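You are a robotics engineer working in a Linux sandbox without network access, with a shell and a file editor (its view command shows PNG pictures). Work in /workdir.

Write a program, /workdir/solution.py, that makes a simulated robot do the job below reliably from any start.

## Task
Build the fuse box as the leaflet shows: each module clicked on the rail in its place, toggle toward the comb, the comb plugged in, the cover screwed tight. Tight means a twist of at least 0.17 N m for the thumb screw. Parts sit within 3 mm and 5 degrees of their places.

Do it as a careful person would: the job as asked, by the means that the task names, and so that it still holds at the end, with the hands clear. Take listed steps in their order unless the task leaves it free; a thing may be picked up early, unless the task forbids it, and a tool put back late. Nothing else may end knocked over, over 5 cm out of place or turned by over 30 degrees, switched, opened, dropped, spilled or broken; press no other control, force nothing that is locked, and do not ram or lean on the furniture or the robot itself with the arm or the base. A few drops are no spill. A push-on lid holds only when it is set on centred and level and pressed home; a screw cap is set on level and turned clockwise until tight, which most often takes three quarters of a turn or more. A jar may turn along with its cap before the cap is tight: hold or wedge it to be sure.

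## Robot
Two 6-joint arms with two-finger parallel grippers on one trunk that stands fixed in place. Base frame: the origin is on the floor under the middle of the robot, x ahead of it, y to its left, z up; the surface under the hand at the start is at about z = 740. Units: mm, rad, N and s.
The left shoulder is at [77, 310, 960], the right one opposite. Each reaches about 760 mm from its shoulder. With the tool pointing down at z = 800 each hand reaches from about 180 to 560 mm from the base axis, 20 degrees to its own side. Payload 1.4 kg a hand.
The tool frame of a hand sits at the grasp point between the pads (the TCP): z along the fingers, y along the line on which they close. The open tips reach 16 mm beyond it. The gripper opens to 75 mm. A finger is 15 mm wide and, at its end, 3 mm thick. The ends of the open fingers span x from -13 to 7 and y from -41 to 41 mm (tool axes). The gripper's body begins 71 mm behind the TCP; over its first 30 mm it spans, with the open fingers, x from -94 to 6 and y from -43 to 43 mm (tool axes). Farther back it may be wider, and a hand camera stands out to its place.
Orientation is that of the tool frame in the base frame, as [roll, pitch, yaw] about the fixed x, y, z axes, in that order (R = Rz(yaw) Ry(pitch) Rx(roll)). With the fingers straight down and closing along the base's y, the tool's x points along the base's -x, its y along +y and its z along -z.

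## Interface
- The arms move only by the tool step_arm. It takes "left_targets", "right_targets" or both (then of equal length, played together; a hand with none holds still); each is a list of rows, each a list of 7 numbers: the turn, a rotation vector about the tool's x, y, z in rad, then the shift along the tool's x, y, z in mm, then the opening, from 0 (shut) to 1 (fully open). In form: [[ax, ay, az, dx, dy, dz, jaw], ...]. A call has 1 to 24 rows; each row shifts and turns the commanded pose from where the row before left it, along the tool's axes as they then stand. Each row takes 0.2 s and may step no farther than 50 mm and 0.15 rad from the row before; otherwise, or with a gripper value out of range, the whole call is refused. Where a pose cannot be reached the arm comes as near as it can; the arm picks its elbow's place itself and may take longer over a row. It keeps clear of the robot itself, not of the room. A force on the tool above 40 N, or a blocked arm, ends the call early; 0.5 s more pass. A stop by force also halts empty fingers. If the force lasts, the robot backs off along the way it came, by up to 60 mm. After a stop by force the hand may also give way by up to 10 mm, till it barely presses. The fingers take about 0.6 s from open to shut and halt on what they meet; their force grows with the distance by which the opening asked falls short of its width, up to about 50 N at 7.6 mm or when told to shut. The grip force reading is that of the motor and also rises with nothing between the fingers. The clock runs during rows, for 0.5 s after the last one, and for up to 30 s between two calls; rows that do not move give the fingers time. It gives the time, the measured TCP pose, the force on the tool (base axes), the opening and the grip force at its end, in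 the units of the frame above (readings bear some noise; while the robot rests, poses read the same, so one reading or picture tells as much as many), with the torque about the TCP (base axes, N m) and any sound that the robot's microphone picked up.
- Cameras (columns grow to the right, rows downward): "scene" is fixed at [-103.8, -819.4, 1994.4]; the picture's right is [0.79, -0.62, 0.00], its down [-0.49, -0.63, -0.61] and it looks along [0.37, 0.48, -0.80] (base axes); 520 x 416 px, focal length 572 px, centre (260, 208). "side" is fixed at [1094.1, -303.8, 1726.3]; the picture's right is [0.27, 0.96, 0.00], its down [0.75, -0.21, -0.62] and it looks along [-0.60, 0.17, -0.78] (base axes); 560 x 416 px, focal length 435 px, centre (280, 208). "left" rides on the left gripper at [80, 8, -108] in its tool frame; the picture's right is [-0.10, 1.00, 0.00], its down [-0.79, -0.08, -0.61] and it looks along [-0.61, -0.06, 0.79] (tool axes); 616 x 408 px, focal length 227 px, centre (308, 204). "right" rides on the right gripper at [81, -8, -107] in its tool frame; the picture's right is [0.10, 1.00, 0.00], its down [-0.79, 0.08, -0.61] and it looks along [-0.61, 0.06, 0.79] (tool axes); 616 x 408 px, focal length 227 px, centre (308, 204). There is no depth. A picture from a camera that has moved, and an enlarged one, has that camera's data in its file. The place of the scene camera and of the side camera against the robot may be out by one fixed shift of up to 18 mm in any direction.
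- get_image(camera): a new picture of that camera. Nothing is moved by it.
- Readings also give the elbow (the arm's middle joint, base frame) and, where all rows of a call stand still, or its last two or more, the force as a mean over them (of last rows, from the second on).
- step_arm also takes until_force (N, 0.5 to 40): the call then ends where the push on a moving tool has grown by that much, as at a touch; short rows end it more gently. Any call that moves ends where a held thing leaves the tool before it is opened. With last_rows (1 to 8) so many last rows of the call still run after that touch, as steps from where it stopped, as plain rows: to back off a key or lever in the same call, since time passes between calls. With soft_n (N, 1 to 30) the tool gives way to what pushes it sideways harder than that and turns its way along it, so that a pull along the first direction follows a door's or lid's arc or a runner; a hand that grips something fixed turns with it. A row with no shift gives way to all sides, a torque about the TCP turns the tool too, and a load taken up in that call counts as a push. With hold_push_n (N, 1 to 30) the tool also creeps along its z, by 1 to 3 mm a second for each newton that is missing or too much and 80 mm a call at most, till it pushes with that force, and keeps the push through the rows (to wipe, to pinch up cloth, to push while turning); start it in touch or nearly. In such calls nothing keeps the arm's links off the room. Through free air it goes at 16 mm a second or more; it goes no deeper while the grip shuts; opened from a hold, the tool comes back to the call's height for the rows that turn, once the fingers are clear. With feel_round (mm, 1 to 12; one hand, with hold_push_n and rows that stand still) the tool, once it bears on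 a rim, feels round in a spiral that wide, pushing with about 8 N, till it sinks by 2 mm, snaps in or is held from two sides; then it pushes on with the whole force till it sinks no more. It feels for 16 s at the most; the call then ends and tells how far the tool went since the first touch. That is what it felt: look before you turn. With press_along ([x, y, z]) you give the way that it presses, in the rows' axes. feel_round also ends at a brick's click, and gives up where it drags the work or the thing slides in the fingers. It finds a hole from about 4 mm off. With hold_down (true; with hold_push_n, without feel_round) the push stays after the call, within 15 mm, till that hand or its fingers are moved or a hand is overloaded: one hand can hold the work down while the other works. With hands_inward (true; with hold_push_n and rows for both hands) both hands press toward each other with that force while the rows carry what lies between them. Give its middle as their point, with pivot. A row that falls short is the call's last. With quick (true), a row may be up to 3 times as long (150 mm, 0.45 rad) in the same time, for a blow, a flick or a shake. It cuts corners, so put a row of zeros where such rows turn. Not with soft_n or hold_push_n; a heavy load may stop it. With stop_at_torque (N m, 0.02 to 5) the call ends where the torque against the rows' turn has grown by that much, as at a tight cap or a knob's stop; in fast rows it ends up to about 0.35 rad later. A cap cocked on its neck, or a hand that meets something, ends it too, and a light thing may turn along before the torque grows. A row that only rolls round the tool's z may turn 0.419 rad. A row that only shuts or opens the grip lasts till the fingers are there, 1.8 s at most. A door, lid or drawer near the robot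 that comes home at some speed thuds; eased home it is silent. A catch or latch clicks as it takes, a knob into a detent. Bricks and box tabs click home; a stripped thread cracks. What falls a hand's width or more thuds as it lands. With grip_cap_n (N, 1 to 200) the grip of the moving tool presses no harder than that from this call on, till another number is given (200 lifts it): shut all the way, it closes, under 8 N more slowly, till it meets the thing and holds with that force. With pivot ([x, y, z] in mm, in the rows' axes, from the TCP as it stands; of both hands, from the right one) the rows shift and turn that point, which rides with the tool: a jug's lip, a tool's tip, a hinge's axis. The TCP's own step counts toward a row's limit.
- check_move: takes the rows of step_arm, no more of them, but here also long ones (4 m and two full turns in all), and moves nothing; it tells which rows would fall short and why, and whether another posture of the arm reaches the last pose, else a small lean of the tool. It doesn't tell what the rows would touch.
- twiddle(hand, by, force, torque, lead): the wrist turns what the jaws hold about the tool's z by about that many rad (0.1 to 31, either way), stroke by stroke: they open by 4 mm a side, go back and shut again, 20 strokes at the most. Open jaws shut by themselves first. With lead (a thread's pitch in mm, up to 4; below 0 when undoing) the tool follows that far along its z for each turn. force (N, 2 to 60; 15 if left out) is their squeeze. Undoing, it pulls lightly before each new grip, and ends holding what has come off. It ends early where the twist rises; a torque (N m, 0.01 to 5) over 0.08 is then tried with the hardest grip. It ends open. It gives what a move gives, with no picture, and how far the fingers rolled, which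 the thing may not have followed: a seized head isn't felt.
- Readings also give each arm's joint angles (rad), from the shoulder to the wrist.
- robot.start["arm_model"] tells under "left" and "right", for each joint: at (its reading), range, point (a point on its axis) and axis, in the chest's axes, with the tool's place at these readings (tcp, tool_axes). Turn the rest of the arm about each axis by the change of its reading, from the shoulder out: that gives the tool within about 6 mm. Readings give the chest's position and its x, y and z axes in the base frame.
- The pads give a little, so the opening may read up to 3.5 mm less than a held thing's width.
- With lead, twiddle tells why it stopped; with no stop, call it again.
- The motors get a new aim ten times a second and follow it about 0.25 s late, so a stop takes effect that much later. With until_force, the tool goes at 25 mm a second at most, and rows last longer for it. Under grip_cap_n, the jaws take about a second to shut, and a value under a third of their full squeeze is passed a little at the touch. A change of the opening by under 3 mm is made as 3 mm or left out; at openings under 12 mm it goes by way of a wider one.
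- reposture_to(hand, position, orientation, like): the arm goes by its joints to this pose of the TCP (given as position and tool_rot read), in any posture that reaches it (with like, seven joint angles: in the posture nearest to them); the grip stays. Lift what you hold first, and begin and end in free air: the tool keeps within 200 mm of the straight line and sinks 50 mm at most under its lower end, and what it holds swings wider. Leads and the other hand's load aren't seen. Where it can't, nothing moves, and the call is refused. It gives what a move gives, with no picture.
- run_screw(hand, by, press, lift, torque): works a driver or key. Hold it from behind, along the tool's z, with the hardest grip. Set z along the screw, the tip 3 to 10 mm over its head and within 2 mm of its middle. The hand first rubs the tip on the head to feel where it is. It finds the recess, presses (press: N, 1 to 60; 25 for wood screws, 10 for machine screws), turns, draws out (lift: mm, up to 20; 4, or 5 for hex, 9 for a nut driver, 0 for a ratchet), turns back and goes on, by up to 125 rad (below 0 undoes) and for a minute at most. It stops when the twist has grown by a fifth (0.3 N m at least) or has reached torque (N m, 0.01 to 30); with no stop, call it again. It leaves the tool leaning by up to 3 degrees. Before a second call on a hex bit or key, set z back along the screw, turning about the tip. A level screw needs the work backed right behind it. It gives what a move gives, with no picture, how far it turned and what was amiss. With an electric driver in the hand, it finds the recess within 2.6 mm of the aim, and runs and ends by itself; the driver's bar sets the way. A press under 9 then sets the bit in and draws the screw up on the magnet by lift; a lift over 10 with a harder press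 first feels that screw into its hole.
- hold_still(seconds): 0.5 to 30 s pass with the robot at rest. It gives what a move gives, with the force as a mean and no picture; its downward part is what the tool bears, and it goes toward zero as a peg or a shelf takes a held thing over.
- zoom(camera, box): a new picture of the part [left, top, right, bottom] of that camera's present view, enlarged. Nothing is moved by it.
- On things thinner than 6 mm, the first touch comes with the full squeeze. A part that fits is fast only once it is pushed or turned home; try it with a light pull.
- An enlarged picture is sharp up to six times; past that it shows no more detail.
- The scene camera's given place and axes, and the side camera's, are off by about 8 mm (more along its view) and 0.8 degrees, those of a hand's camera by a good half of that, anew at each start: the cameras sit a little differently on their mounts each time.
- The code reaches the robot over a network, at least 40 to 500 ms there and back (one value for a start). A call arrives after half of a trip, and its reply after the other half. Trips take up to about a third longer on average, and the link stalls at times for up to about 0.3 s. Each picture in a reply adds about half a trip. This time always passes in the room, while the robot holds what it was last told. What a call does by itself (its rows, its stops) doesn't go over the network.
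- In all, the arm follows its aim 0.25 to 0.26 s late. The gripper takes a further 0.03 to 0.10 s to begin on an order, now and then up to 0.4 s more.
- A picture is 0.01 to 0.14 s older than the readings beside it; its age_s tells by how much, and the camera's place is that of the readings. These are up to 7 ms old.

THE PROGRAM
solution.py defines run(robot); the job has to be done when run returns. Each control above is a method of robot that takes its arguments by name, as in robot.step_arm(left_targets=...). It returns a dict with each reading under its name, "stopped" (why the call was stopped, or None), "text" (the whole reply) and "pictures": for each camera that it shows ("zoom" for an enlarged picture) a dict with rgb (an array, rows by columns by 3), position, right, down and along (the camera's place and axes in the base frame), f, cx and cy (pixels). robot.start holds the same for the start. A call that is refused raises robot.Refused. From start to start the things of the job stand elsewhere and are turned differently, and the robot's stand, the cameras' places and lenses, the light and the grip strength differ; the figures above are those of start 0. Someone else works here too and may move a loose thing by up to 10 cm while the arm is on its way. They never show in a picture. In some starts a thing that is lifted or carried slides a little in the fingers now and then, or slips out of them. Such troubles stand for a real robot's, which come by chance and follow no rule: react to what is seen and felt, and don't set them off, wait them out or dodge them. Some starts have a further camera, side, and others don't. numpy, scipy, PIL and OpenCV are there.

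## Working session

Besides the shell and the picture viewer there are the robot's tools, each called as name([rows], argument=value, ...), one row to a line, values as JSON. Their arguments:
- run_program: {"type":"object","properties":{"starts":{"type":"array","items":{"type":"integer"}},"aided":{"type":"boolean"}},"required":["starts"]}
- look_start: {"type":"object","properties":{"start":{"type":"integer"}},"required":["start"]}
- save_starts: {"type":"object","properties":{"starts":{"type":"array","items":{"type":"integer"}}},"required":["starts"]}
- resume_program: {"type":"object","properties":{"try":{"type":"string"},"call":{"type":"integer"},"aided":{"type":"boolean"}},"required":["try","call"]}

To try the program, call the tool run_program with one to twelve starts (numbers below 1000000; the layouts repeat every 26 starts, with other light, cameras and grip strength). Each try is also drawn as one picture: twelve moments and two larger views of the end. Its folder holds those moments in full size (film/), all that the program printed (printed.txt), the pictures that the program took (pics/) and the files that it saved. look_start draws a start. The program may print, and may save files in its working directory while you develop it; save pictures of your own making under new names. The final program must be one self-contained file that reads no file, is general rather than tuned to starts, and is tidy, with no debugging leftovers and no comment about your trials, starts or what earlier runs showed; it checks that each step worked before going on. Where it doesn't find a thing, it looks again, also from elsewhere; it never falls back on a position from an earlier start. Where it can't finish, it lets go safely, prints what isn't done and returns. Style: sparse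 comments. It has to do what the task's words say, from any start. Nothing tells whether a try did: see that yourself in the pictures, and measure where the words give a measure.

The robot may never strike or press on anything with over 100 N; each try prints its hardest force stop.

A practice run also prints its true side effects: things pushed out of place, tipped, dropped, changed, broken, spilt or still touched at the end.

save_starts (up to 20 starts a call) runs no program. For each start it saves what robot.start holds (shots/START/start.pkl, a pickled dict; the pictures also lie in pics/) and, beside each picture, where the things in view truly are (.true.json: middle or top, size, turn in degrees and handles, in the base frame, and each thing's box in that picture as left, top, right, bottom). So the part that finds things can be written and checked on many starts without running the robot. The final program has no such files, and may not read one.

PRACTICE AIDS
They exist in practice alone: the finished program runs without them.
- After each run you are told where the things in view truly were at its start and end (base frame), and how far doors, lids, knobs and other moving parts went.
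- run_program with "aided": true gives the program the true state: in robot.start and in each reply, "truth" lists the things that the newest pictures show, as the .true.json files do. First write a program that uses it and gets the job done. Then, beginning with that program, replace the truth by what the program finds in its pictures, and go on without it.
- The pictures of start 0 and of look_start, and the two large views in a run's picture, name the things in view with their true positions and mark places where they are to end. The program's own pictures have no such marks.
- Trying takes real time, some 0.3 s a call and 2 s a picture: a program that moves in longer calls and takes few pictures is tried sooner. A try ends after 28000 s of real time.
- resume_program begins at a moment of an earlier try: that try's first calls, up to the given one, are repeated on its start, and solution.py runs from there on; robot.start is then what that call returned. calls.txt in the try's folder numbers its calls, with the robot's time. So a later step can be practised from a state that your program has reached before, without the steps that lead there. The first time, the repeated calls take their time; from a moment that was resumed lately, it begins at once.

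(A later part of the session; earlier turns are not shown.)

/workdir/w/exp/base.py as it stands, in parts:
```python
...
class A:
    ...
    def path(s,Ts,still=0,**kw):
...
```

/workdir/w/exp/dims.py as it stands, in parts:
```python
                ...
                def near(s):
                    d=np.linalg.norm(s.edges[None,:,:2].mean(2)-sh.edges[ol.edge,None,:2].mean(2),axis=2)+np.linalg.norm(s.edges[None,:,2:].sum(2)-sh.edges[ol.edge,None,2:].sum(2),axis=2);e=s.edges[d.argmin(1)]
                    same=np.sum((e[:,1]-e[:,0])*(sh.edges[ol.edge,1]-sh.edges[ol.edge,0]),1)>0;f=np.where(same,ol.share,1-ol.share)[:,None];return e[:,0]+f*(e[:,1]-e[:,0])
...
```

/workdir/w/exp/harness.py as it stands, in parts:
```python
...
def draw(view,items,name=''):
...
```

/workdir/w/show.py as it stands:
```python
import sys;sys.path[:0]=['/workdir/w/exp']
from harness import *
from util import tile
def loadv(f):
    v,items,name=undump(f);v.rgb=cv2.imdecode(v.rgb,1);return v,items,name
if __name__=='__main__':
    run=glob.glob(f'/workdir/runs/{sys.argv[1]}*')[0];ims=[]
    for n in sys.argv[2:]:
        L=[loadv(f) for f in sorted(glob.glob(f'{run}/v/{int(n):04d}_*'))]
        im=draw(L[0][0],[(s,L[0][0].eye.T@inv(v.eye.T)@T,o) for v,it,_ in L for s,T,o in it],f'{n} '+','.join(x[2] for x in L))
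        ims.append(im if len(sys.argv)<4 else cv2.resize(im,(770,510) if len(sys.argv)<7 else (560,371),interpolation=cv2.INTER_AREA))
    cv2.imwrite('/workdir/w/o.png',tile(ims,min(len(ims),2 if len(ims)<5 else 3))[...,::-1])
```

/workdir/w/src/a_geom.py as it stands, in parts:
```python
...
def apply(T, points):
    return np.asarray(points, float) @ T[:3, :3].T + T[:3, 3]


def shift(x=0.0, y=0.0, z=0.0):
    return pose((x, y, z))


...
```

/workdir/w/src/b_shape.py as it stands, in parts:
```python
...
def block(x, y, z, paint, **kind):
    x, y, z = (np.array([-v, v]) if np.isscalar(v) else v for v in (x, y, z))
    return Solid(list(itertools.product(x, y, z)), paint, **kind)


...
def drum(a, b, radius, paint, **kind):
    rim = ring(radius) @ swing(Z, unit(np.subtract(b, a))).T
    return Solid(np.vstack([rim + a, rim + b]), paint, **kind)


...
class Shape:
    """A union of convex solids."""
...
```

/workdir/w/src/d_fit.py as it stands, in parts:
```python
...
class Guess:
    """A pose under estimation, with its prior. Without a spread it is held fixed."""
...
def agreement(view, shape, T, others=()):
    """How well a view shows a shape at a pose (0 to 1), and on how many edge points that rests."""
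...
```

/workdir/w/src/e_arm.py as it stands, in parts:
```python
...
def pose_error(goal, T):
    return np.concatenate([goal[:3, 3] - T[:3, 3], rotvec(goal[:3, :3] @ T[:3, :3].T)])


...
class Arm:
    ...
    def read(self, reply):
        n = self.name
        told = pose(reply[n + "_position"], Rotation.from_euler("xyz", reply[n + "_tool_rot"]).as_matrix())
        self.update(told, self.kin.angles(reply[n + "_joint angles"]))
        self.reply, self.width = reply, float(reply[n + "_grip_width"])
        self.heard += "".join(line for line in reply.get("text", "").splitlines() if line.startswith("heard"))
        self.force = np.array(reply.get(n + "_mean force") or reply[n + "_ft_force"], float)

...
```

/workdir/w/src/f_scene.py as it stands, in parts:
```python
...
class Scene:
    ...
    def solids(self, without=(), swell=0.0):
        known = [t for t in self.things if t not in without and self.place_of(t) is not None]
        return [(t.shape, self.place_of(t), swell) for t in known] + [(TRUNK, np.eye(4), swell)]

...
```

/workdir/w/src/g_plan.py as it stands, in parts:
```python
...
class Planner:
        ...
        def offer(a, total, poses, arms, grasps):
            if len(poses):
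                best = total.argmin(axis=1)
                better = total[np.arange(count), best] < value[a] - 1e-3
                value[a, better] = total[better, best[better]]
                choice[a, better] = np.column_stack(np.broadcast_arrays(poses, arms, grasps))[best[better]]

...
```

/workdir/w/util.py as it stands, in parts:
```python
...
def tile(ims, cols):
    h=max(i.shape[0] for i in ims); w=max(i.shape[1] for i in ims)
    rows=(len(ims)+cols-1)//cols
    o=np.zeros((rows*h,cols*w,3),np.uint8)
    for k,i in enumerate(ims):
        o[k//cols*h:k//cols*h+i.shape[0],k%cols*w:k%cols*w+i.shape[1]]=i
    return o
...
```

```bash
cd /workdir/runs/043_start18; grep -n -E "comb|TROUBLE|STOP|offered" log.txt | cut -c1-170 | sed -n '1,60p'
```

```text
39:[85] detect comb 0.36 (array([ 291.4, -247.9,  750.7]), array([-0.,  1., -0.]))
81:[223] offered 0.42 0.4 [ 1.   4.2 -0.7  0.5  0.5 -0.7]
82:[226] offered 0.41 0.38 [-0.3 -0.2  0.8  0.6 -0.6  0.1]
115:[295] TROUBLE Trying again: the fingers missed the green bar.
231:[483] STOP left stopped in row 6 (left hand): the held thing left the tool; the commanded pose is now the measured one
232:[484] TROUBLE Trying again: the orange breaker slipped in the fingers.
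487:[887] chain comb ['right 3.4 air', 'left 6.6 fit']
488:[893] track comb 0.46 [-3.2 -2.2 -1.2] z 738.3
489:[895] track comb 0.38 [-0.4  1.  -0.3] z 738.8
491:[901] closed comb 0.0 of 3.4
492:[903] TROUBLE Trying again: the fingers missed the comb.
495:[912] chain comb ['right 3.4 air', 'left 6.6 fit']
496:[917] track comb 0.21 [30.6 11.2  5.3] z 743.0
497:[925] detect comb 0.04 (array([ 591.4, -478. ,  759.8]), array([0. , 0.6, 0.8]))
498:[932] detect comb 0.19 (array([ 280.7, -343.6,  754.7]), array([-0. ,  0.9, -0.5]))
499:[940] detect comb 0.14 (array([ 280.7, -343.6,  754.7]), array([-0. ,  0.9, -0.5]))
500:[940] detect comb 0.17 (array([ 323.5, -144.2,  779.4]), array([-0. ,  0.9, -0.4]))
501:[1000] detect comb 0.11 (array([ 613. , -698. ,  751.4]), array([ 0. ,  1. , -0.1]))
502:[1000] detect comb 0.09 (array([ 323.5, -144.2,  779.4]), array([-0. ,  0.9, -0.4]))
503:[1074] detect comb 0.11 (array([545.1, 645.5, 747.6]), array([0. , 0.6, 0.8]))
504:[1074] detect comb 0.06 (array([ 280.1, -344.8,  753.7]), array([ 0. ,  0.9, -0.5]))
505:[1074] TROUBLE Trying again: the comb was not found.
508:[1091] detect comb 0.04 (array([ 589.6, -483.3,  759.8]), array([-0. ,  0.6,  0.8]))
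509:[1098] detect comb 0.21 (array([ 221.5, -644. ,  747.4]), array([-0. ,  0.6,  0.8]))
510:[1106] detect comb 0.21 (array([ 221.5, -644. ,  747.4]), array([-0. ,  0.6,  0.8]))
511:[1106] detect comb 0.31 (array([ 221.5, -644. ,  747.4]), array([-0. ,  0.6,  0.8]))
512:[1106] chain comb ['right 29.0 air', 'left 11.8 air', 'right 6.6 fit']
513:[1110] track comb 0.03 [26.9  1.3  0.6] z 740.6
514:[1118] detect comb 0.19 (array([ 605.7, -635. ,  751.8]), array([-0.,  0.,  1.]))
515:[1125] detect comb 0.19 (array([ 605.7, -635. ,  751.8]), array([-0.,  0.,  1.]))
517:[1133] detect comb 0.19 (array([ 605.7, -635. ,  751.8]), array([-0.,  0.,  1.]))
518:[1133] detect comb 0.16 (array([ 264.6, -759.1,  753.8]), array([ 0. ,  0.9, -0.4]))
521:[1193] detect comb 0.13 (array([ 605.7, -635. ,  751.8]), array([-0.,  0.,  1.]))
522:[1193] detect comb 0.11 (array([ 264.6, -759.1,  753.8]), array([ 0. ,  0.9, -0.4]))
523:[1267] detect comb 0.12 (array([555.9, 645.3, 747.7]), array([-0. ,  0.6,  0.8]))
524:[1267] detect comb 0.09 (array([ 264.6, -759.1,  753.8]), array([ 0. ,  0.9, -0.4]))
525:[1267] TROUBLE Trying again: the comb was not found.
528:[1284] detect comb 0.37 (array([ 336.1, -664.5,  752.6]), array([-0. ,  0.9, -0.4]))
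529:[1291] track comb 0.01 [-0.   1.7  2.7] z 740.4
530:[1291] detect comb 0.22 (array([ 336.1, -664.5,  752.6]), array([-0. ,  0.9, -0.4]))
531:[1299] track comb 0.05 [ 2.3 11.8  0.9] z 738.5
532:[1299] detect comb 0.2 (array([ 612.2, -636.2,  751.7]), array([0., 0., 1.]))
533:[1299] detect comb 0.18 (array([ 339.6, -662. ,  753.7]), array([ 0. ,  0.9, -0.4]))
536:[1359] detect comb 0.14 (array([ 612.2, -636.2,  751.7]), array([0., 0., 1.]))
537:[1359] detect comb 0.1 (array([ 339.6, -662. ,  753.7]), array([ 0. ,  0.9, -0.4]))
538:[1433] detect comb 0.12 (array([556.2, 647.1, 747.6]), array([0. , 0.6, 0.8]))
539:[1433] detect comb 0.08 (array([ 339.2, -662.1,  754. ]), array([-0. ,  0.9, -0.4]))
540:[1433] TROUBLE Trying again: the comb was not found.
543:[1450] detect comb 0.18 (array([ 653. , -638.6,  751.4]), array([0., 0., 1.]))
544:[1457] detect comb 0.17 (array([ 267.8, -708.3,  748.4]), array([ 0. ,  1. , -0.3]))
545:[1465] detect comb 0.14 (array([ 653. , -638.6,  751.4]), array([0., 0., 1.]))
546:[1465] detect comb 0.17 (array([ 459.9, -655.7,  752.4]), array([ 0. ,  1. , -0.2]))
549:[1525] detect comb 0.1 (array([ 627. , -674.1,  753.9]), array([ 0.1,  0.8, -0.5]))
550:[1525] detect comb 0.11 (array([ 459.9, -655.7,  752.4]), array([ 0. ,  1. , -0.2]))
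551:[1599] detect comb 0.11 (array([519. , 648.4, 747.5]), array([-0. ,  0.6,  0.8]))
552:[1599] detect comb 0.09 (array([ 459.9, -655.7,  752.4]), array([ 0. ,  1. , -0.2]))
553:[1599] TROUBLE Trying again: the comb was not found.
556:[1616] detect comb 0.19 (array([ 654.3, -638.3,  751.3]), array([0., 0., 1.]))
557:[1623] detect comb 0.17 (array([ 255.8, -703.8,  742.1]), array([-0. ,  1. , -0.3]))
558:[1631] detect comb 0.16 (array([ 773.9, -639.3,  752. ]), array([-0.,  0.,  1.]))
```

```bash
cd /workdir/w; sed -n 486,496p ../runs/043_start18/log.txt | cut -c1-150; python show.py 043_start18 893 895 917 925 2>&1 | tail -3
```

```text
[887] == STATE red breaker t 1392.9 cpu 128.48 wall 1766.5
[887] chain comb ['right 3.4 air', 'left 6.6 fit']
[893] track comb 0.46 [-3.2 -2.2 -1.2] z 738.3
[895] track comb 0.38 [-0.4  1.  -0.3] z 738.8
[900] at grasp [ 1.5  0.3 -6.   0.2 -0.8  0.1]
[901] closed comb 0.0 of 3.4
[903] TROUBLE Trying again: the fingers missed the comb.
[903] == STATE trouble t 1435.7 cpu 133.24 wall 1802.78
[912] box left 0.45 off [-0.2 -0.3 -0.4] [-5.1  4.8  1.1] surprise 0.6
[912] chain comb ['right 3.4 air', 'left 6.6 fit']
[917] track comb 0.21 [30.6 11.2  5.3] z 743.0
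```

View /workdir/w/o.png

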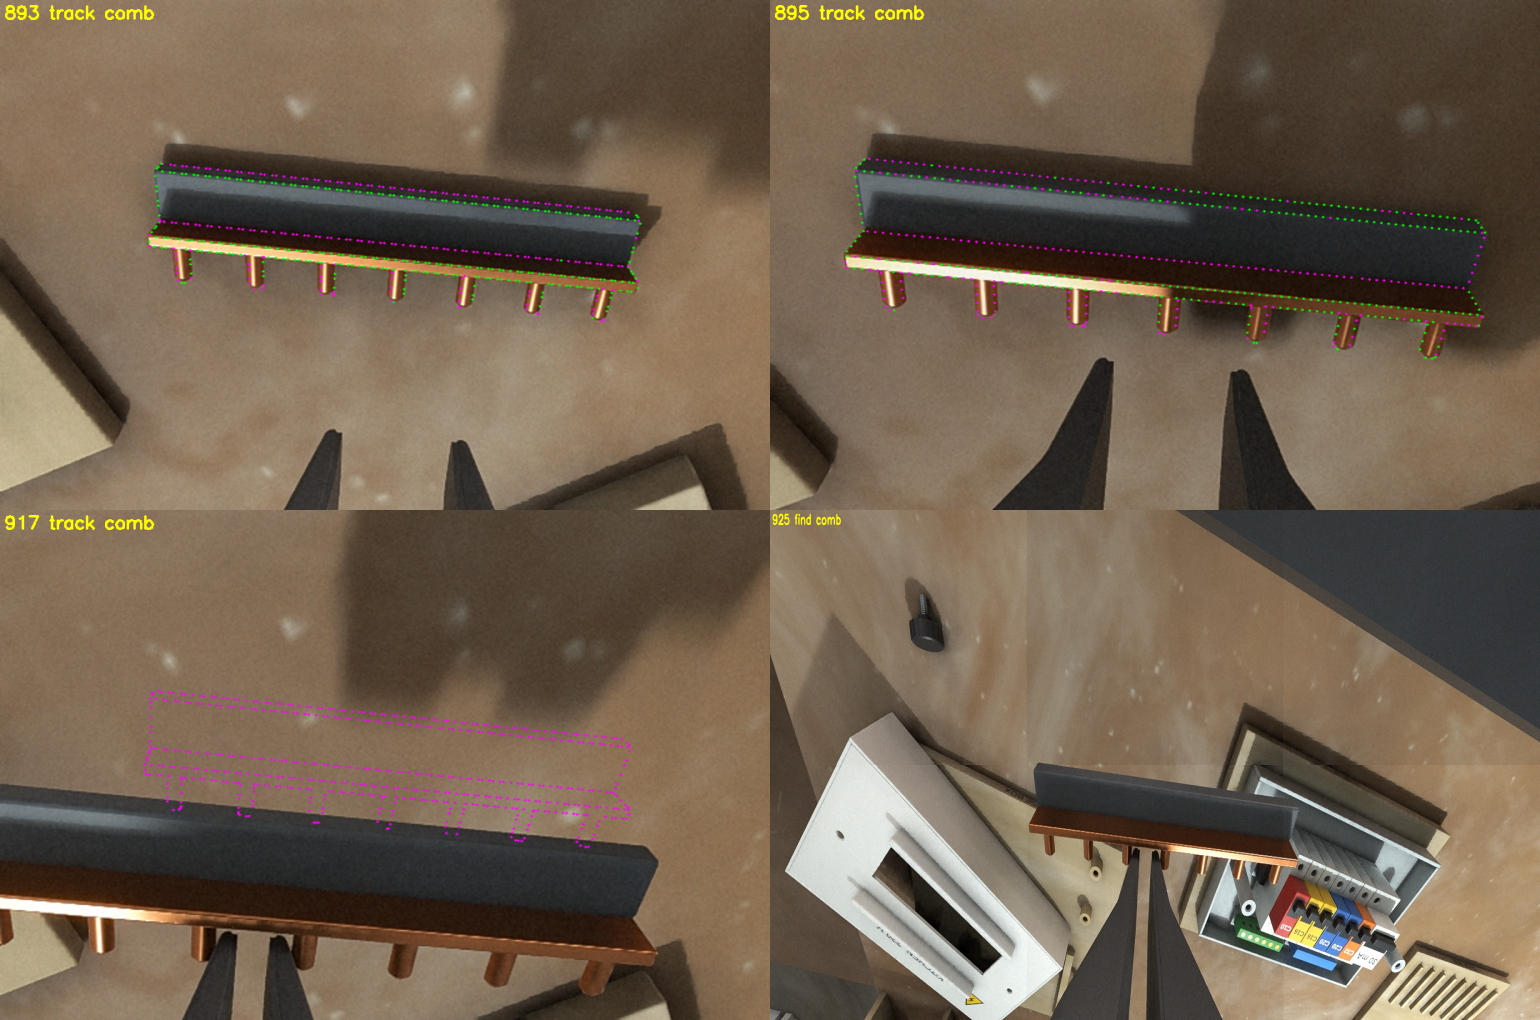

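```bash
cd /workdir/runs; grep -E "closed comb|chain comb" 043_*/log.txt | cut -c5-110 | awk '{printf "%s; ", $0} /closed/ {print ""}' | sed 's/log.txt://g; s/chain comb//g; s/start[0-9]*\///2g' | cut -c1-220
```

```text
start10/[861]  ['right 11.8 air', 'left 6.6 fit']; [877] closed comb 10.9 of 11.8; 
start10/[880]  ['right 11.8 air', 'left 6.6 fit']; [901] closed comb 6.4 of 6.6; 
start10/[909]  ['left 6.6 fit']; [86]  ['left 11.8 stand']; [102] closed comb 11.0 of 11.8; 
start11/[105]  ['left 11.8 stand']; [778]  ['left 11.8 air', 'right 6.6 fit']; [791] closed comb 11.0 of 11.8; 
start11/[794]  ['left 11.8 air', 'right 6.6 fit']; [813] closed comb 6.1 of 6.6; 
start11/[821]  ['right 6.6 fit']; [843]  ['right 6.6 air', 'left 11.8 air', 'right 6.6 fit']; [851]  None; [853]  ['right 6.6 air', 'left 11.8 air', 'right 6.6 fit']; [864] closed comb 6.1 of 6.6; 
start12/[867]  ['right 6.6 air', 'left 11.8 air', 'right 6.6 fit']; [884]  ['right 6.6 air', 'left 11.8 air', 'right 6.6 fit']; [903]  ['right 6.6 air', 'left 11.8 air', 'right 6.6 fit']; [927] closed comb 0.0 of 11.8; 
start12/[938]  ['right 6.6 air', 'left 11.8 air', 'right 6.6 fit']; [958]  ['right 6.6 air', 'left 11.8 air', 'right 6.6 fit']; [979] closed comb 0.0 of 11.8; 
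start12/[990]  ['right 6.6 air', 'left 11.8 air', 'right 6.6 fit']; [1009] closed comb 11.0 of 11.8; 
start12/[1017]  ['left 11.8 air', 'right 6.6 fit']; [1034] closed comb 6.1 of 6.6; 
start12/[1042]  ['right 6.6 fit']; [86]  ['right 11.8 stand']; [117]  ['right 11.8 stand']; [131] closed comb 10.9 of 11.8; 
start14/[134]  ['right 11.8 stand']; [872]  ['right 11.8 air', 'left 6.6 fit']; [883] closed comb 10.9 of 11.8; 
start14/[886]  ['right 11.8 air', 'left 6.6 fit']; [906] closed comb 5.9 of 6.6; 
start14/[914]  ['left 6.6 fit']; [85]  ['right 11.8 stand']; [97] closed comb 10.9 of 11.8; 
start15/[100]  ['right 11.8 stand']; [853]  ['right 11.8 air', 'left 6.6 fit']; [867] closed comb 11.1 of 11.8; 
start15/[870]  ['right 11.8 air', 'left 6.6 fit']; [891] closed comb 6.3 of 6.6; 
start15/[899]  ['left 6.6 fit']; [926]  ['right 6.6 air', 'left 11.8 air', 'right 6.6 fit']; [941] closed comb 6.0 of 6.6; 
start16/[944]  ['right 6.6 air', 'left 11.8 air', 'right 6.6 fit']; [963] closed comb 11.0 of 11.8; 
start16/[971]  ['left 11.8 air', 'right 6.6 fit']; [988] closed comb 6.0 of 6.6; 
start16/[996]  ['right 6.6 fit']; [122]  ['right 11.8 stand']; [132] closed comb 11.0 of 11.8; 
start17/[135]  ['right 11.8 stand']; [991]  ['right 11.8 air', 'left 6.6 fit']; [1005] closed comb 22.4 of 11.8; 
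start17/[1014]  ['right 11.8 air', 'left 6.6 fit']; [1024] closed comb 11.0 of 11.8; 
start17/[1027]  ['right 11.8 air', 'left 6.6 fit']; [1048] closed comb 6.1 of 6.6; 
start17/[1056]  ['left 6.6 fit']; [887]  ['right 3.4 air', 'left 6.6 fit']; [901] closed comb 0.0 of 3.4; 
start18/[912]  ['right 3.4 air', 'left 6.6 fit']; [1106]  ['right 29.0 air', 'left 11.8 air', 'right 6.6 fit']; [84]  ['right 11.8 stand']; [96] closed comb 11.0 of 11.8; 
start19/[99]  ['right 11.8 stand']; [864]  ['right 11.8 air', 'left 6.6 fit']; [879] closed comb 11.0 of 11.8; 
start19/[882]  ['right 11.8 air', 'left 6.6 fit']; [905] closed comb 6.0 of 6.6; 
start19/[913]  ['left 6.6 fit']; [817]  ['right 3.4 air', 'left 6.6 fit']; [829] closed comb 3.1 of 3.4; 
start20/[832]  ['right 3.4 air', 'left 6.6 fit']; [849] closed comb 6.2 of 6.6; 
start20/[857]  ['left 6.6 fit']; [118]  ['right 11.8 stand']; [131] closed comb 11.1 of 11.8; 
start21/[134]  ['right 11.8 stand']; [781]  ['right 11.8 air', 'left 6.6 fit']; [798] closed comb 10.9 of 11.8; 
start21/[801]  ['right 11.8 air', 'left 6.6 fit']; [823] closed comb 0.0 of 6.6; 
start21/[833]  ['right 11.8 air', 'left 6.6 fit']; [853] closed comb 6.2 of 6.6; 
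start21/[861]  ['left 6.6 fit']; [159]  ['right 11.8 stand']; [169] closed comb 11.0 of 11.8; 
start8/[172]  ['right 11.8 stand']; 
```

```bash
cd /workdir/runs/043_start12; sed -n '/STATE red breaker/,/STATE comb/p' log.txt | grep -v -E "feed|press|dip|aligned|box (left|right)|STATE trouble" | cut -c1-140 | head -80
```

```text
[843] == STATE red breaker t 1140.8 cpu 119.0 wall 1600.47
[843] chain comb ['right 6.6 air', 'left 11.8 air', 'right 6.6 fit']
[849] around cover board 0.38 177 0.03 [-3.4 -5.9 -3.4]
[849] around thumb screw 0.57 77 0.05 [-2.7 -3.  -4.8]
[849] track comb 0.59 [-3.5 -3.3 -5.3] z 746.8
[851] track comb 0.61 [-0.8  0.7 -0.7] z 745.8
[851] chain comb None
[853] around cover board 0.37 261 0.17 [ 4.2  0.9 -3.4]
[853] around thumb screw 0.57 72 0.38 [ 1.9 -0.4 -2.3]
[853] track comb 0.49 [ 2.9 -1.2  3.2] z 749.6
[853] chain comb ['right 6.6 air', 'left 11.8 air', 'right 6.6 fit']
[856] around cover board 0.36 180 0.1 [-4.9 -1.  -2.3]
[856] around cover 0.53 135 0.07 [-2.2 -2.  -0.3]
[856] around thumb screw 0.55 80 0.04 [-1.8  0.7 -4.7]
[856] track comb 0.62 [-1.6  0.4 -5. ] z 746.3
[858] track comb 0.56 [-1.8  0.5 -0. ] z 746.8
[863] at grasp [ 0.3  0.2 -0.7  0.  -0.5  0.3]
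[864] closed comb 6.1 of 6.6
[867] held comb 0.4 0.54 [ 0.8  1.8  6.7 -1.2  3.2 -0.3]
[867] chain comb ['right 6.6 air', 'left 11.8 air', 'right 6.6 fit']
[870] held comb 0.34 0.45 [ 1.1  0.7  2.3 -1.4  2.8  0.5]
[875] offered 0.17 0.2 [-2.9  1.6 -1.4 -1.2  3.2  0.6]
[876] TROUBLE Trying again: the comb was not seen in the other hand.
[884] chain comb ['right 6.6 air', 'left 11.8 air', 'right 6.6 fit']
[889] held comb 0.54 0.62 [ 0.1 -0.3 -0.5  1.3 -0.2 -0.4]
[894] offered 0.21 0.24 [-1.4  0.6  2.3 -3.2  1.3  0.5]
[895] TROUBLE Trying again: the comb was not seen in the other hand.
[903] chain comb ['right 6.6 air', 'left 11.8 air', 'right 6.6 fit']
[908] held comb 0.52 0.56 [0. 0. 0. 0. 0. 0.]
[913] offered 0.19 0.46 [-0.8  0.9  5.2 -1.1 -0.9 -0.9]
[916] offered 0.18 0.29 [-0.5  0.1 -0.8 -0.2 -0.2  0.2]
[927] closed comb 0.0 of 11.8
[929] TROUBLE Trying again: the fingers missed the comb.
[938] chain comb ['right 6.6 air', 'left 11.8 air', 'right 6.6 fit']
[943] held comb 0.33 0.45 [-0.3  0.6 -0.4 -2.7  0.6  1. ]
[948] offered 0.23 0.19 [-4.4  3.4  2.8 -1.1  1.3  3.2]
[949] TROUBLE Trying again: the comb was not seen in the other hand.
[958] chain comb ['right 6.6 air', 'left 11.8 air', 'right 6.6 fit']
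[963] held comb 0.51 0.57 [ 1.2  0.3  1.  -0.5  2.   0.2]
[968] offered 0.16 0.49 [-2.5  0.7  4.6 -0.8  0.1  0.8]
[971] offered 0.21 0.3 [ 0.7 -0.6 -0.3 -0.2 -0.8 -1.3]
[979] closed comb 0.0 of 11.8
[981] TROUBLE Trying again: the fingers missed the comb.
[990] chain comb ['right 6.6 air', 'left 11.8 air', 'right 6.6 fit']
[995] held comb 0.44 0.48 [0. 0. 0. 0. 0. 0.]
[1000] offered 0.25 0.1 [-8.4 -1.9 -0.8 -4.6 -0.4 -2.4]
[1003] offered 0.28 0.07 [-0.2 -1.4 -0.3 -0.6  2.1 -1.4]
[1009] closed comb 11.0 of 11.8
[1015] held comb 0.33 0.49 [ 0.5  0.2 -0.  -1.1  0.3  0.2]
[1017] chain comb ['left 11.8 air', 'right 6.6 fit']
[1019] held comb 0.5 0.54 [0. 0. 0. 0. 0. 0.]
[1024] offered 0.29 0.43 [ 1.  -3.5  3.5 -0.3 -0.1 -0.7]
[1027] offered 0.25 0.32 [ 0.1  0.1  0.5 -1.   0.1 -0.4]
[1034] closed comb 6.1 of 6.6
[1040] held comb 0.38 0.56 [-0.5 -0.1  2.1  1.9 -0.7 -0. ]
[1042] chain comb ['right 6.6 fit']
[1046] held comb 0.43 0.51 [-0.1 -0.6  3.1  2.3  0.3  0.4]
[1048] held comb 0.51 0.55 [0. 0. 0. 0. 0. 0.]
[1056] held comb 0.52 0.55 [0. 0. 0. 0. 0. 0.]
[1061] held comb 0.51 0.55 [0. 0. 0. 0. 0. 0.]
[1077] inspect comb 0.54 [ 1.5 -1.   0.3 -1.3  0.1  0.1]
[1077] == STATE comb t 1575.7 cpu 148.76 wall 2178.4
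```

```bash
cd /workdir/w; ls ../runs/043_start12/v | grep offered | tr '\n' ' '; ls ../runs/043_start21/v | grep offered | tr '\n' ' '; sed -n '/^\[801\]/,/^\[825\]/p' ../runs/043_start21/log.txt | cut -c1-120; cat > show2.py <<'E'
from show import *
ims=[]
for a in sys.argv[1:]:
    r,n=a.split(':')
    for f in sorted(glob.glob(f'/workdir/runs/{r}/v/{int(n):04d}_*'))[:1]:
        v,it,nm=loadv(f);ims.append(cv2.resize(draw(v,it,a),(560,371),interpolation=cv2.INTER_AREA))
cv2.imwrite('/workdir/w/o.png',tile(ims,3)[...,::-1])
E
python show2.py 043_start12:{874,875,915,916,970,971}
```

```text
0223_offered.pkl 0224_offered.pkl 0226_offered.pkl 0227_offered.pkl 0298_offered.pkl 0299_offered.pkl 0301_offered.pkl 0302_offered.pkl 0874_offered.pkl 0875_offered.pkl 0893_offered.pkl 0894_offered.pkl 0912_offered.pkl 0913_offered.pkl 0915_offered.pkl 0916_offered.pkl 0947_offered.pkl 0948_offered.pkl 0967_offered.pkl 0968_offered.pkl 0970_offered.pkl 0971_offered.pkl 0999_offered.pkl 1000_offered.pkl 1002_offered.pkl 1003_offered.pkl 1023_offered.pkl 1024_offered.pkl 1026_offered.pkl 1027_offered.pkl 0257_offered.pkl 0258_offered.pkl 0260_offered.pkl 0261_offered.pkl 0335_offered.pkl 0336_offered.pkl 0338_offered.pkl 0339_offered.pkl 0808_offered.pkl 0809_offered.pkl 0811_offered.pkl 0812_offered.pkl 0842_offered.pkl 0843_offered.pkl 0845_offered.pkl 0846_offered.pkl [801] held comb 0.21 0.48 [ 0.7  0.2 -0.   0.5  0.3  1.1]
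[801] chain comb ['right 11.8 air', 'left 6.6 fit']
[804] held comb 0.33 0.4 [ 0.2  0.1  1.6 -0.9 -1.3  0.3]
[809] offered 0.4 0.54 [ 0.9  1.4  1.  -0.   0.3  1.2]
[812] offered 0.39 0.42 [-0.   0.   1.4  1.1  0.1  0.8]
[823] closed comb 0.0 of 6.6
[825] TROUBLE Trying again: the fingers missed the comb.
```

View /workdir/w/o.png

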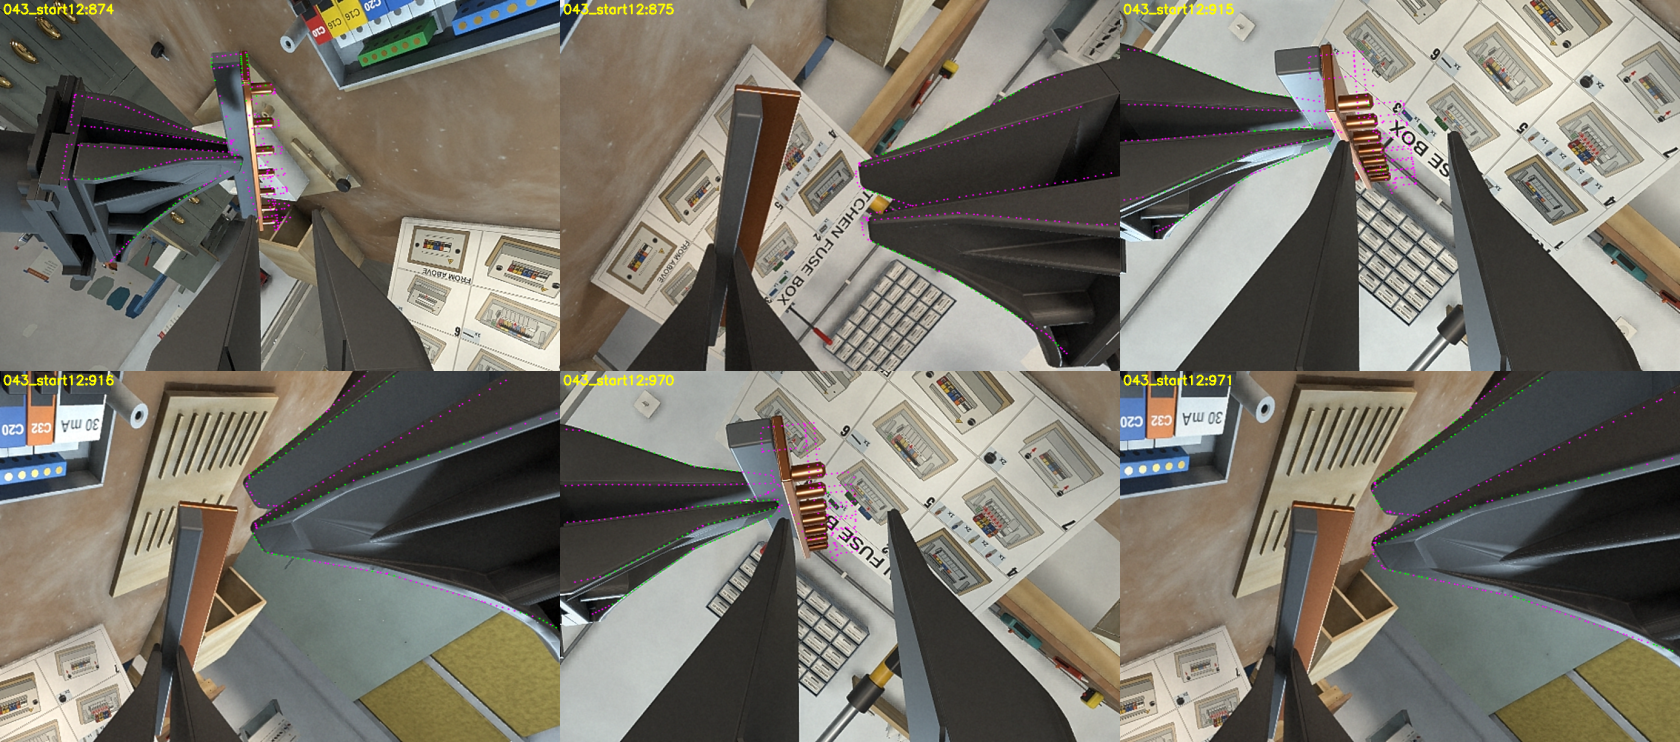

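```bash
cd /workdir/w/exp; cat > t32.py <<'E'
import sys;sys.path[:0]=['/workdir/w']
from show import *
import glob
ims=[]
for run in sys.argv[1:]:
  L=sorted(glob.glob(f'/workdir/runs/{run}/v/*offered*'))
  for fa,fb in zip(L[::2],L[1::2]):
    view,((offer,E,palm),),_=loadv(fa);back,((tips,TT,near),),_=loadv(fb)
    shape,P0,_=near[0];M=inv(E)@P0
    holder=Shape(offer.solids[len(shape.solids):])
    def sc(P,E_):
        back.eye.T=E_
        return agreement(view,shape,P,palm+[(holder,E_,1.)])[0],agreement(back,shape,P,[(tips,TT,1.),(PALM,TT,2.)])[0]
    s0=sc(P0,E);res=[]
    t=time.time()
    for mm in (3,8):
        eye=back.eye=Guess(E,5,2,apply(M,shape.middle));part=Guess(P0,6,4,shape.middle)
        for reach in (mm,2):
            fit([(view,holder,eye,palm+[(shape,part.T,1.)]),(back,tips,Guess(TT),[(shape,part.T,1.),(PALM,TT,2.)]),
                 (view,shape,part,palm+[(holder,eye.T,1.)]),(back,shape,part,[(tips,TT,1.),(PALM,TT,2.)])],reach)
        res.append((sc(part.T,eye.T),part.T,eye.T))
    b=max(res,key=lambda r:sum(r[0]))
    print(run[4:],fa.split('/')[-1][:4],len(shape.solids),np.round(np.array([s0]+[r[0] for r in res]).ravel()*100).astype(int),pose_error(b[1]@shift(*shape.middle),P0@shift(*shape.middle))*[1,1,1,57,57,57],round(time.time()-t,1))
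    if run.endswith('12') and fa.split('/')[-1][:4] in('0874','0893','0915','0947','0970','1002'): ims.append(cv2.resize(draw(view,[(shape,b[1],[])],fa[-16:]),(560,371),interpolation=cv2.INTER_AREA))
if ims: cv2.imwrite('/workdir/w/o.png',tile(ims,3)[...,::-1])
E
python t32.py 043_start12 043_start21 043_start16
```

```text
start12 0223 19 [47  1 58 11 57 10] [-4.9 -2.8  3.1  0.1 -0.9 -0.3] 0.2
start12 0226 19 [27 11 59 55 58 54] [ 1.3  2.  -0.9  0.8 -1.3 -0.1] 0.2
start12 0298 8 [ 8  3 21 50 21 50] [-13.    2.5   3.3   2.2  -3.3  -4.6] 0.2
start12 0301 8 [20 35 20 38 20 38] [-0.  -0.1  0.1  0.4  0.4 -0.4] 0.2
start12 0874 9 [15 20 50 24 49 24] [ 1.4  0.7  1.3 -5.9 -0.6 -0.6] 0.1
start12 0893 9 [ 5  2  6  4 35 44] [ 1.4 15.6  4.3  0.5 -6.   1.8] 0.2
start12 0912 9 [ 4 20  5 55  9 52] [-1.8  1.1  0.1  0.5  0.6  0.2] 0.2
start12 0915 9 [ 2 53  3 56 38 29] [-4.3 -8.3  5.2 -1.3 -1.1 -1.7] 0.2
start12 0947 9 [11 10 39 46 39 47] [-7.4 -1.7  1.4 -4.9  3.4 -7.5] 0.2
start12 0967 9 [ 3  9  3 55  4 55] [-2.4  0.5  3.   0.7 -0.3  0.9] 0.2
start12 0970 9 [ 2 54  4 55  4 55] [ 0.8 -0.4  0.5  0.3 -1.4 -1.6] 0.2
start12 0999 9 [38 23 43 44 45 40] [-0.7 -0.7 -0.8 -0.1  1.1 -1. ] 0.2
start12 1002 9 [43 11 48 46 46 34] [-0.4 -0.6 -0.7  1.   0.3 -0.8] 0.2
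start12 1023 9 [41 45 41 46 41 47] [-0.  -0.   0.  -0.2  0.2 -0.2] 0.2
start12 1026 9 [30 35 34 44 35 44] [ 0.2 -1.   0.3  0.3 -0.1 -0.3] 0.2
start21 0257 19 [39 11 74 36 74 35] [-0.2  0.9  2.4  0.2 -1.1 -0.9] 0.2
start21 0260 19 [42 39 70 35 69 35] [ 0.7  0.   0.2 -2.  -2.1 -3. ] 0.3
start21 0335 8 [60 71 59 72 59 71] [ 0.  -0.  -0.2  0.2 -0.1  0. ] 0.2
start21 0338 8 [63 68 66 69 67 68] [-0.  -0.  -0.2  0.2  0.1  0.2] 0.2
start21 0808 9 [43 37 47 36 48 36] [-0.  -0.2  0.4 -1.2 -0.2 -0.3] 0.2
start21 0811 9 [43 35 56 34 55 31] [ 0.4  0.2  0.2 -0.8 -0.1  0. ] 0.2
start21 0842 9 [42 33 46 35 48 34] [-0.  -0.1  0.4 -1.  -0.  -0.2] 0.2
start21 0845 9 [36 32 45 34 42 33] [ 0.4 -0.3 -0.2 -0.7  0.4 -0. ] 0.2
start16 0154 19 [25  1 62 46 61 46] [ 3.   3.5  1.1 -1.2 -2.2 -5.6] 0.2
start16 0157 19 [37 42 56 46 56 46] [-0.1 -0.3  0.  -1.8 -1.9 -1.5] 0.2
start16 0344 19 [64 13 59 55 63 55] [-0.1 -0.7  1.2  1.9 -2.  -2.1] 0.2
start16 0347 19 [71 67 62 62 63 62] [-0.3 -0.6  1.1  1.2 -0.7 -1.1] 0.2
start16 0412 8 [25  3 31  4 28  5] [-0.6 -1.6 -1.4 -3.   2.3 -1.7] 0.2
start16 0415 8 [56 61 56 64 57 64] [ 0.1  0.1  0.1  0.  -0.2  0.1] 0.2
start16 0951 9 [46 49 45 59 44 59] [-0.1  0.1  0.1  0.6 -0.6  0.3] 0.2
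start16 0954 9 [43 54 44 56 44 56] [-0.1  0.4  0.4  0.7 -0.2 -0.4] 0.2
start16 0977 9 [62 29 65 46 65 43] [-0.1 -0.5  0.4  0.2 -0.1  0.3] 0.2
start16 0980 9 [58 40 65 46 65 46] [ 0.2 -0.6  0.3  0.4 -0.1  0.6] 0.2
```

View /workdir/w/o.png

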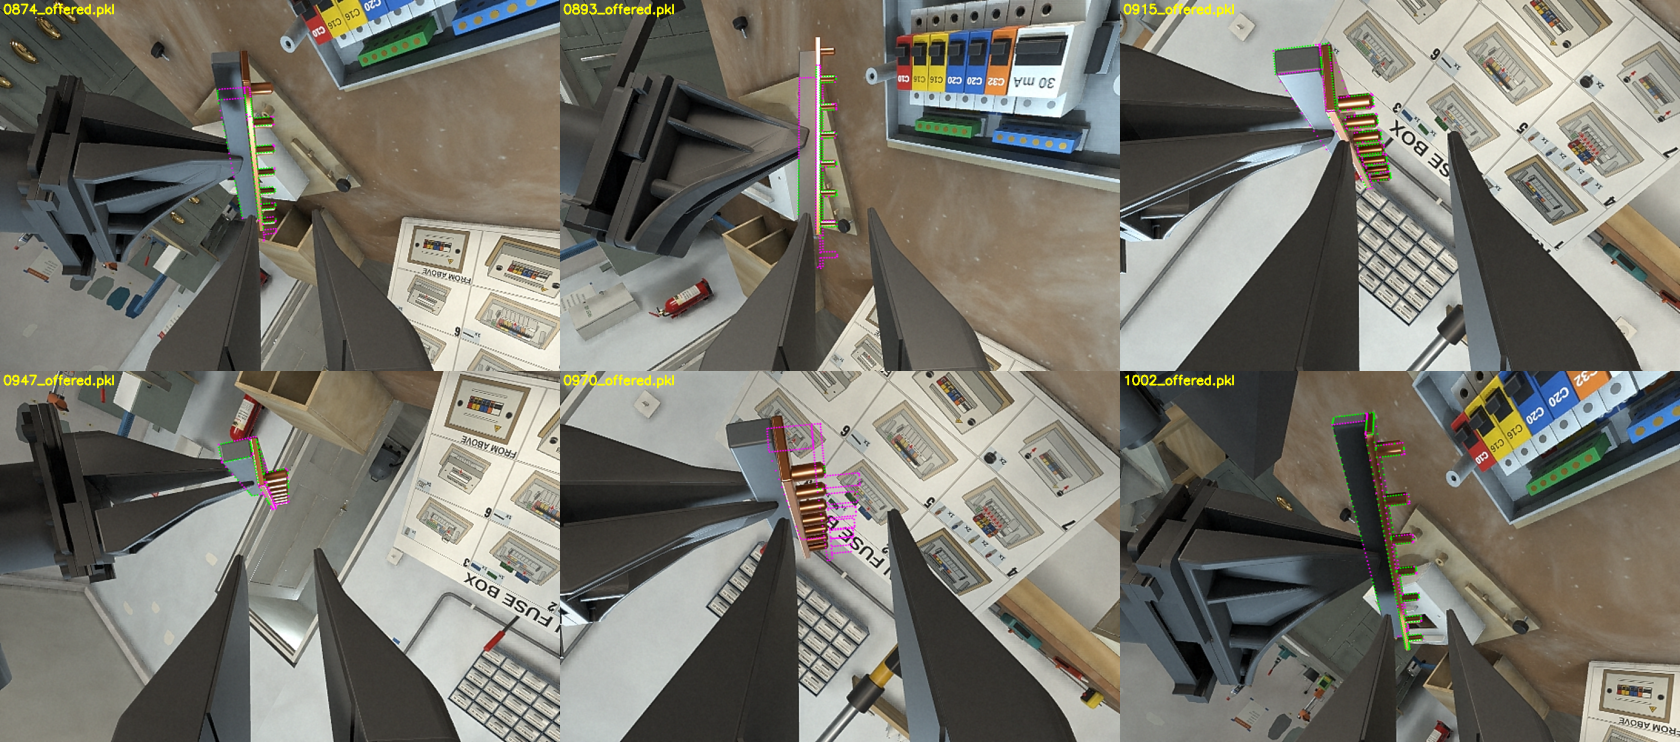

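```bash
cd /workdir/w; ls ../runs/043_start12/v | sed -n '/^08[5-7]/p' | tr '\n' ' '; python show.py 043_start12 858 867 870 1046
```

```text
0851_track_comb.pkl 0853_around_cover_board.pkl 0853_around_thumb_screw.pkl 0853_track_comb.pkl 0856_around_cover.pkl 0856_around_cover_board.pkl 0856_around_thumb_screw.pkl 0856_track_comb.pkl 0858_track_comb.pkl 0867_held.pkl 0870_held.pkl 0874_offered.pkl 0875_offered.pkl 
```

View /workdir/w/o.png

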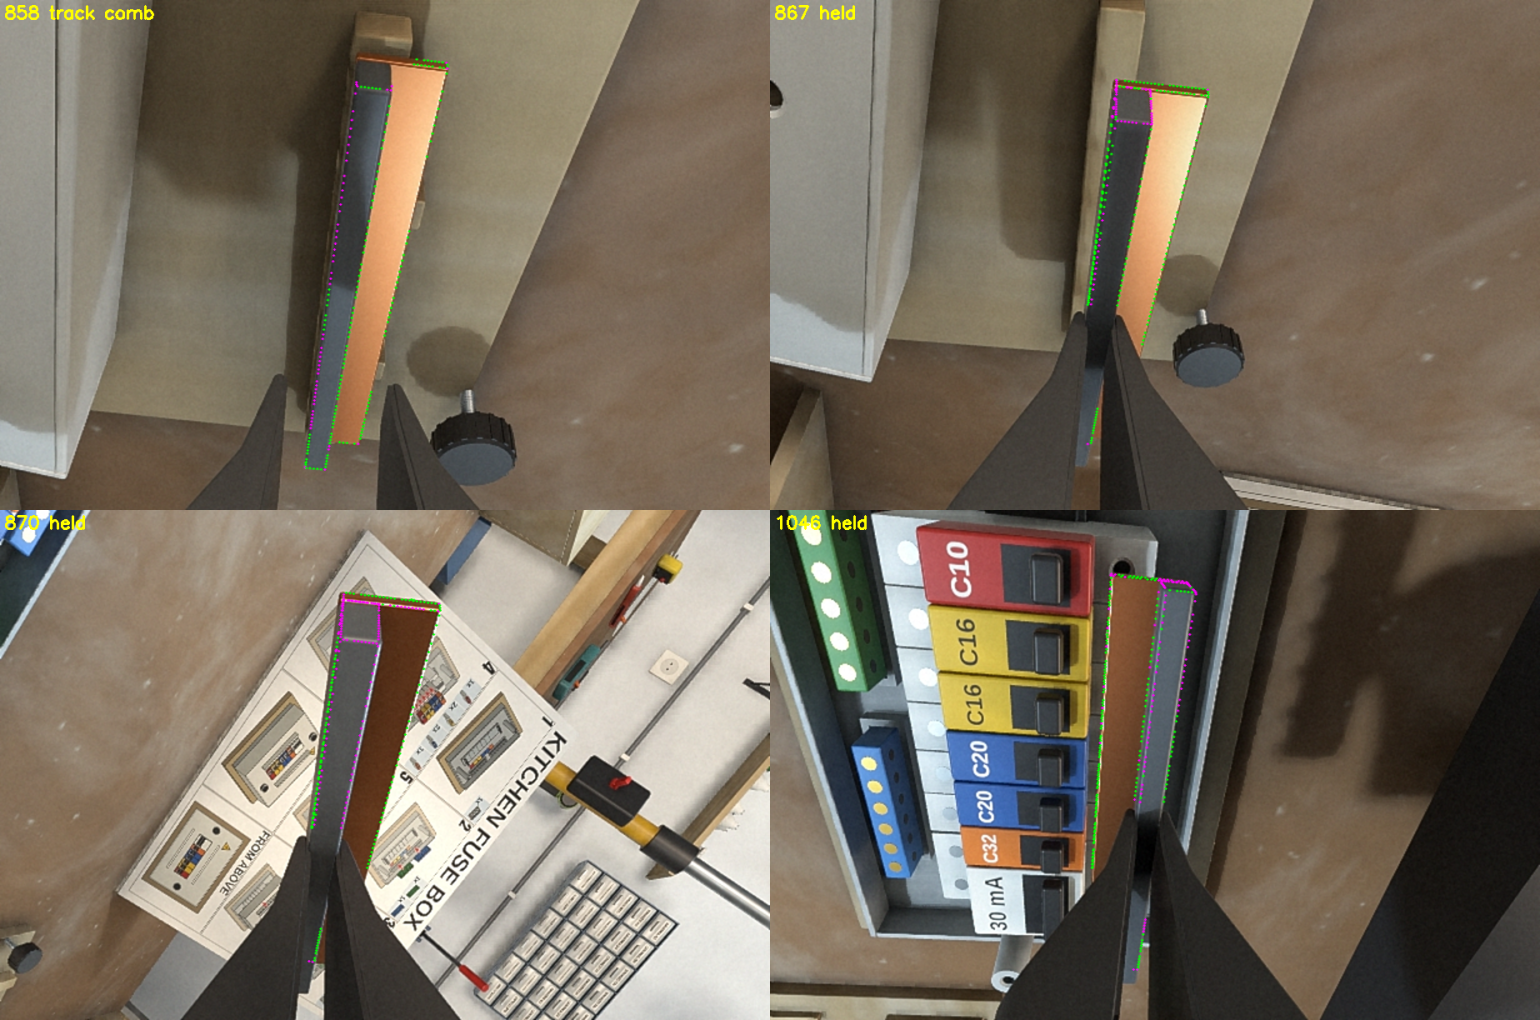

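```bash
cd /workdir/w/exp; cat > t33.py <<'E'
import sys;sys.path[:0]=['/workdir/w']
from show import *
import glob,re
def mk(a,b,c,top=24,L=60.8):
    pins=[drum((k*PITCH,0,0.2),(k*PITCH,0,PIN),1.7,"copper") for k in range(-3,4)]
    return Shape([block(L,(a,c),(PIN,12),"copper"),block(L,(a,b),(12,top),"black")]+pins)
V={'now':mk(-14.2,-7.6,3.8),'a':mk(-13.9,-7.8,3.8),'b':mk(-13.9,-7.8,3.5),'c':mk(-13.7,-7.9,3.4),'d':mk(-13.9,-7.8,3.5,23.6),'e':mk(-13.5,-8,3.3,23.6)}
res={k:[] for k in V}
for d in sorted(glob.glob('/workdir/runs/04[23]_*')):
    log=open(d+'/log.txt').read()
    for m in re.finditer(r'\[(\d+)\] closed comb (\S+) of 6.6',log):
        if float(m[2])<5: continue
        n=int(m[1]);fs=[f for f in sorted(glob.glob(d+'/v/*held*')) if n<int(f.split('/')[-1][:4])<n+16][:2]
        for f in fs:
            v,((s,T,o),),_=loadv(f)
            tool=v.eye.T@v.riders[0][1]
            for k,S in V.items():
                U_=T
                for r in (4,2):
                    g=Guess(U_,(6,6,6),(3,3,3),(0,-11,16));fit([(v,S,g,[])],r);U_=g.T
                res[k].append((apply(inv(U_)@tool,(0,0,16))[2],agreement(v,S,U_)[0],apply(inv(U_)@tool,(0,0,16))[1]))
for k,r in res.items():
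    r=np.array(r);print(k,len(r),'tip z',np.percentile(r[:,0],[10,25,50,75,90]),'score',r[:,1].mean().round(3),'y',np.median(r[:,2]))
E
python t33.py
```

```text
now 40 tip z [11.7 13.9 15.2 17.6 19.6] score 0.518 y -10.712929880242655
a 40 tip z [10.  11.3 13.8 15.9 19.5] score 0.484 y -10.512419839330033
b 40 tip z [10.5 11.2 13.  14.4 17.1] score 0.498 y -10.883393873748727
c 40 tip z [ 5.8  9.5 12.5 14.2 17.1] score 0.485 y -10.808297529711005
d 40 tip z [ 9.8 10.2 12.1 14.2 16.9] score 0.499 y -10.805269259842206
e 40 tip z [ 6.9  9.1 11.9 13.9 16.5] score 0.46 y -10.937736660661528
```

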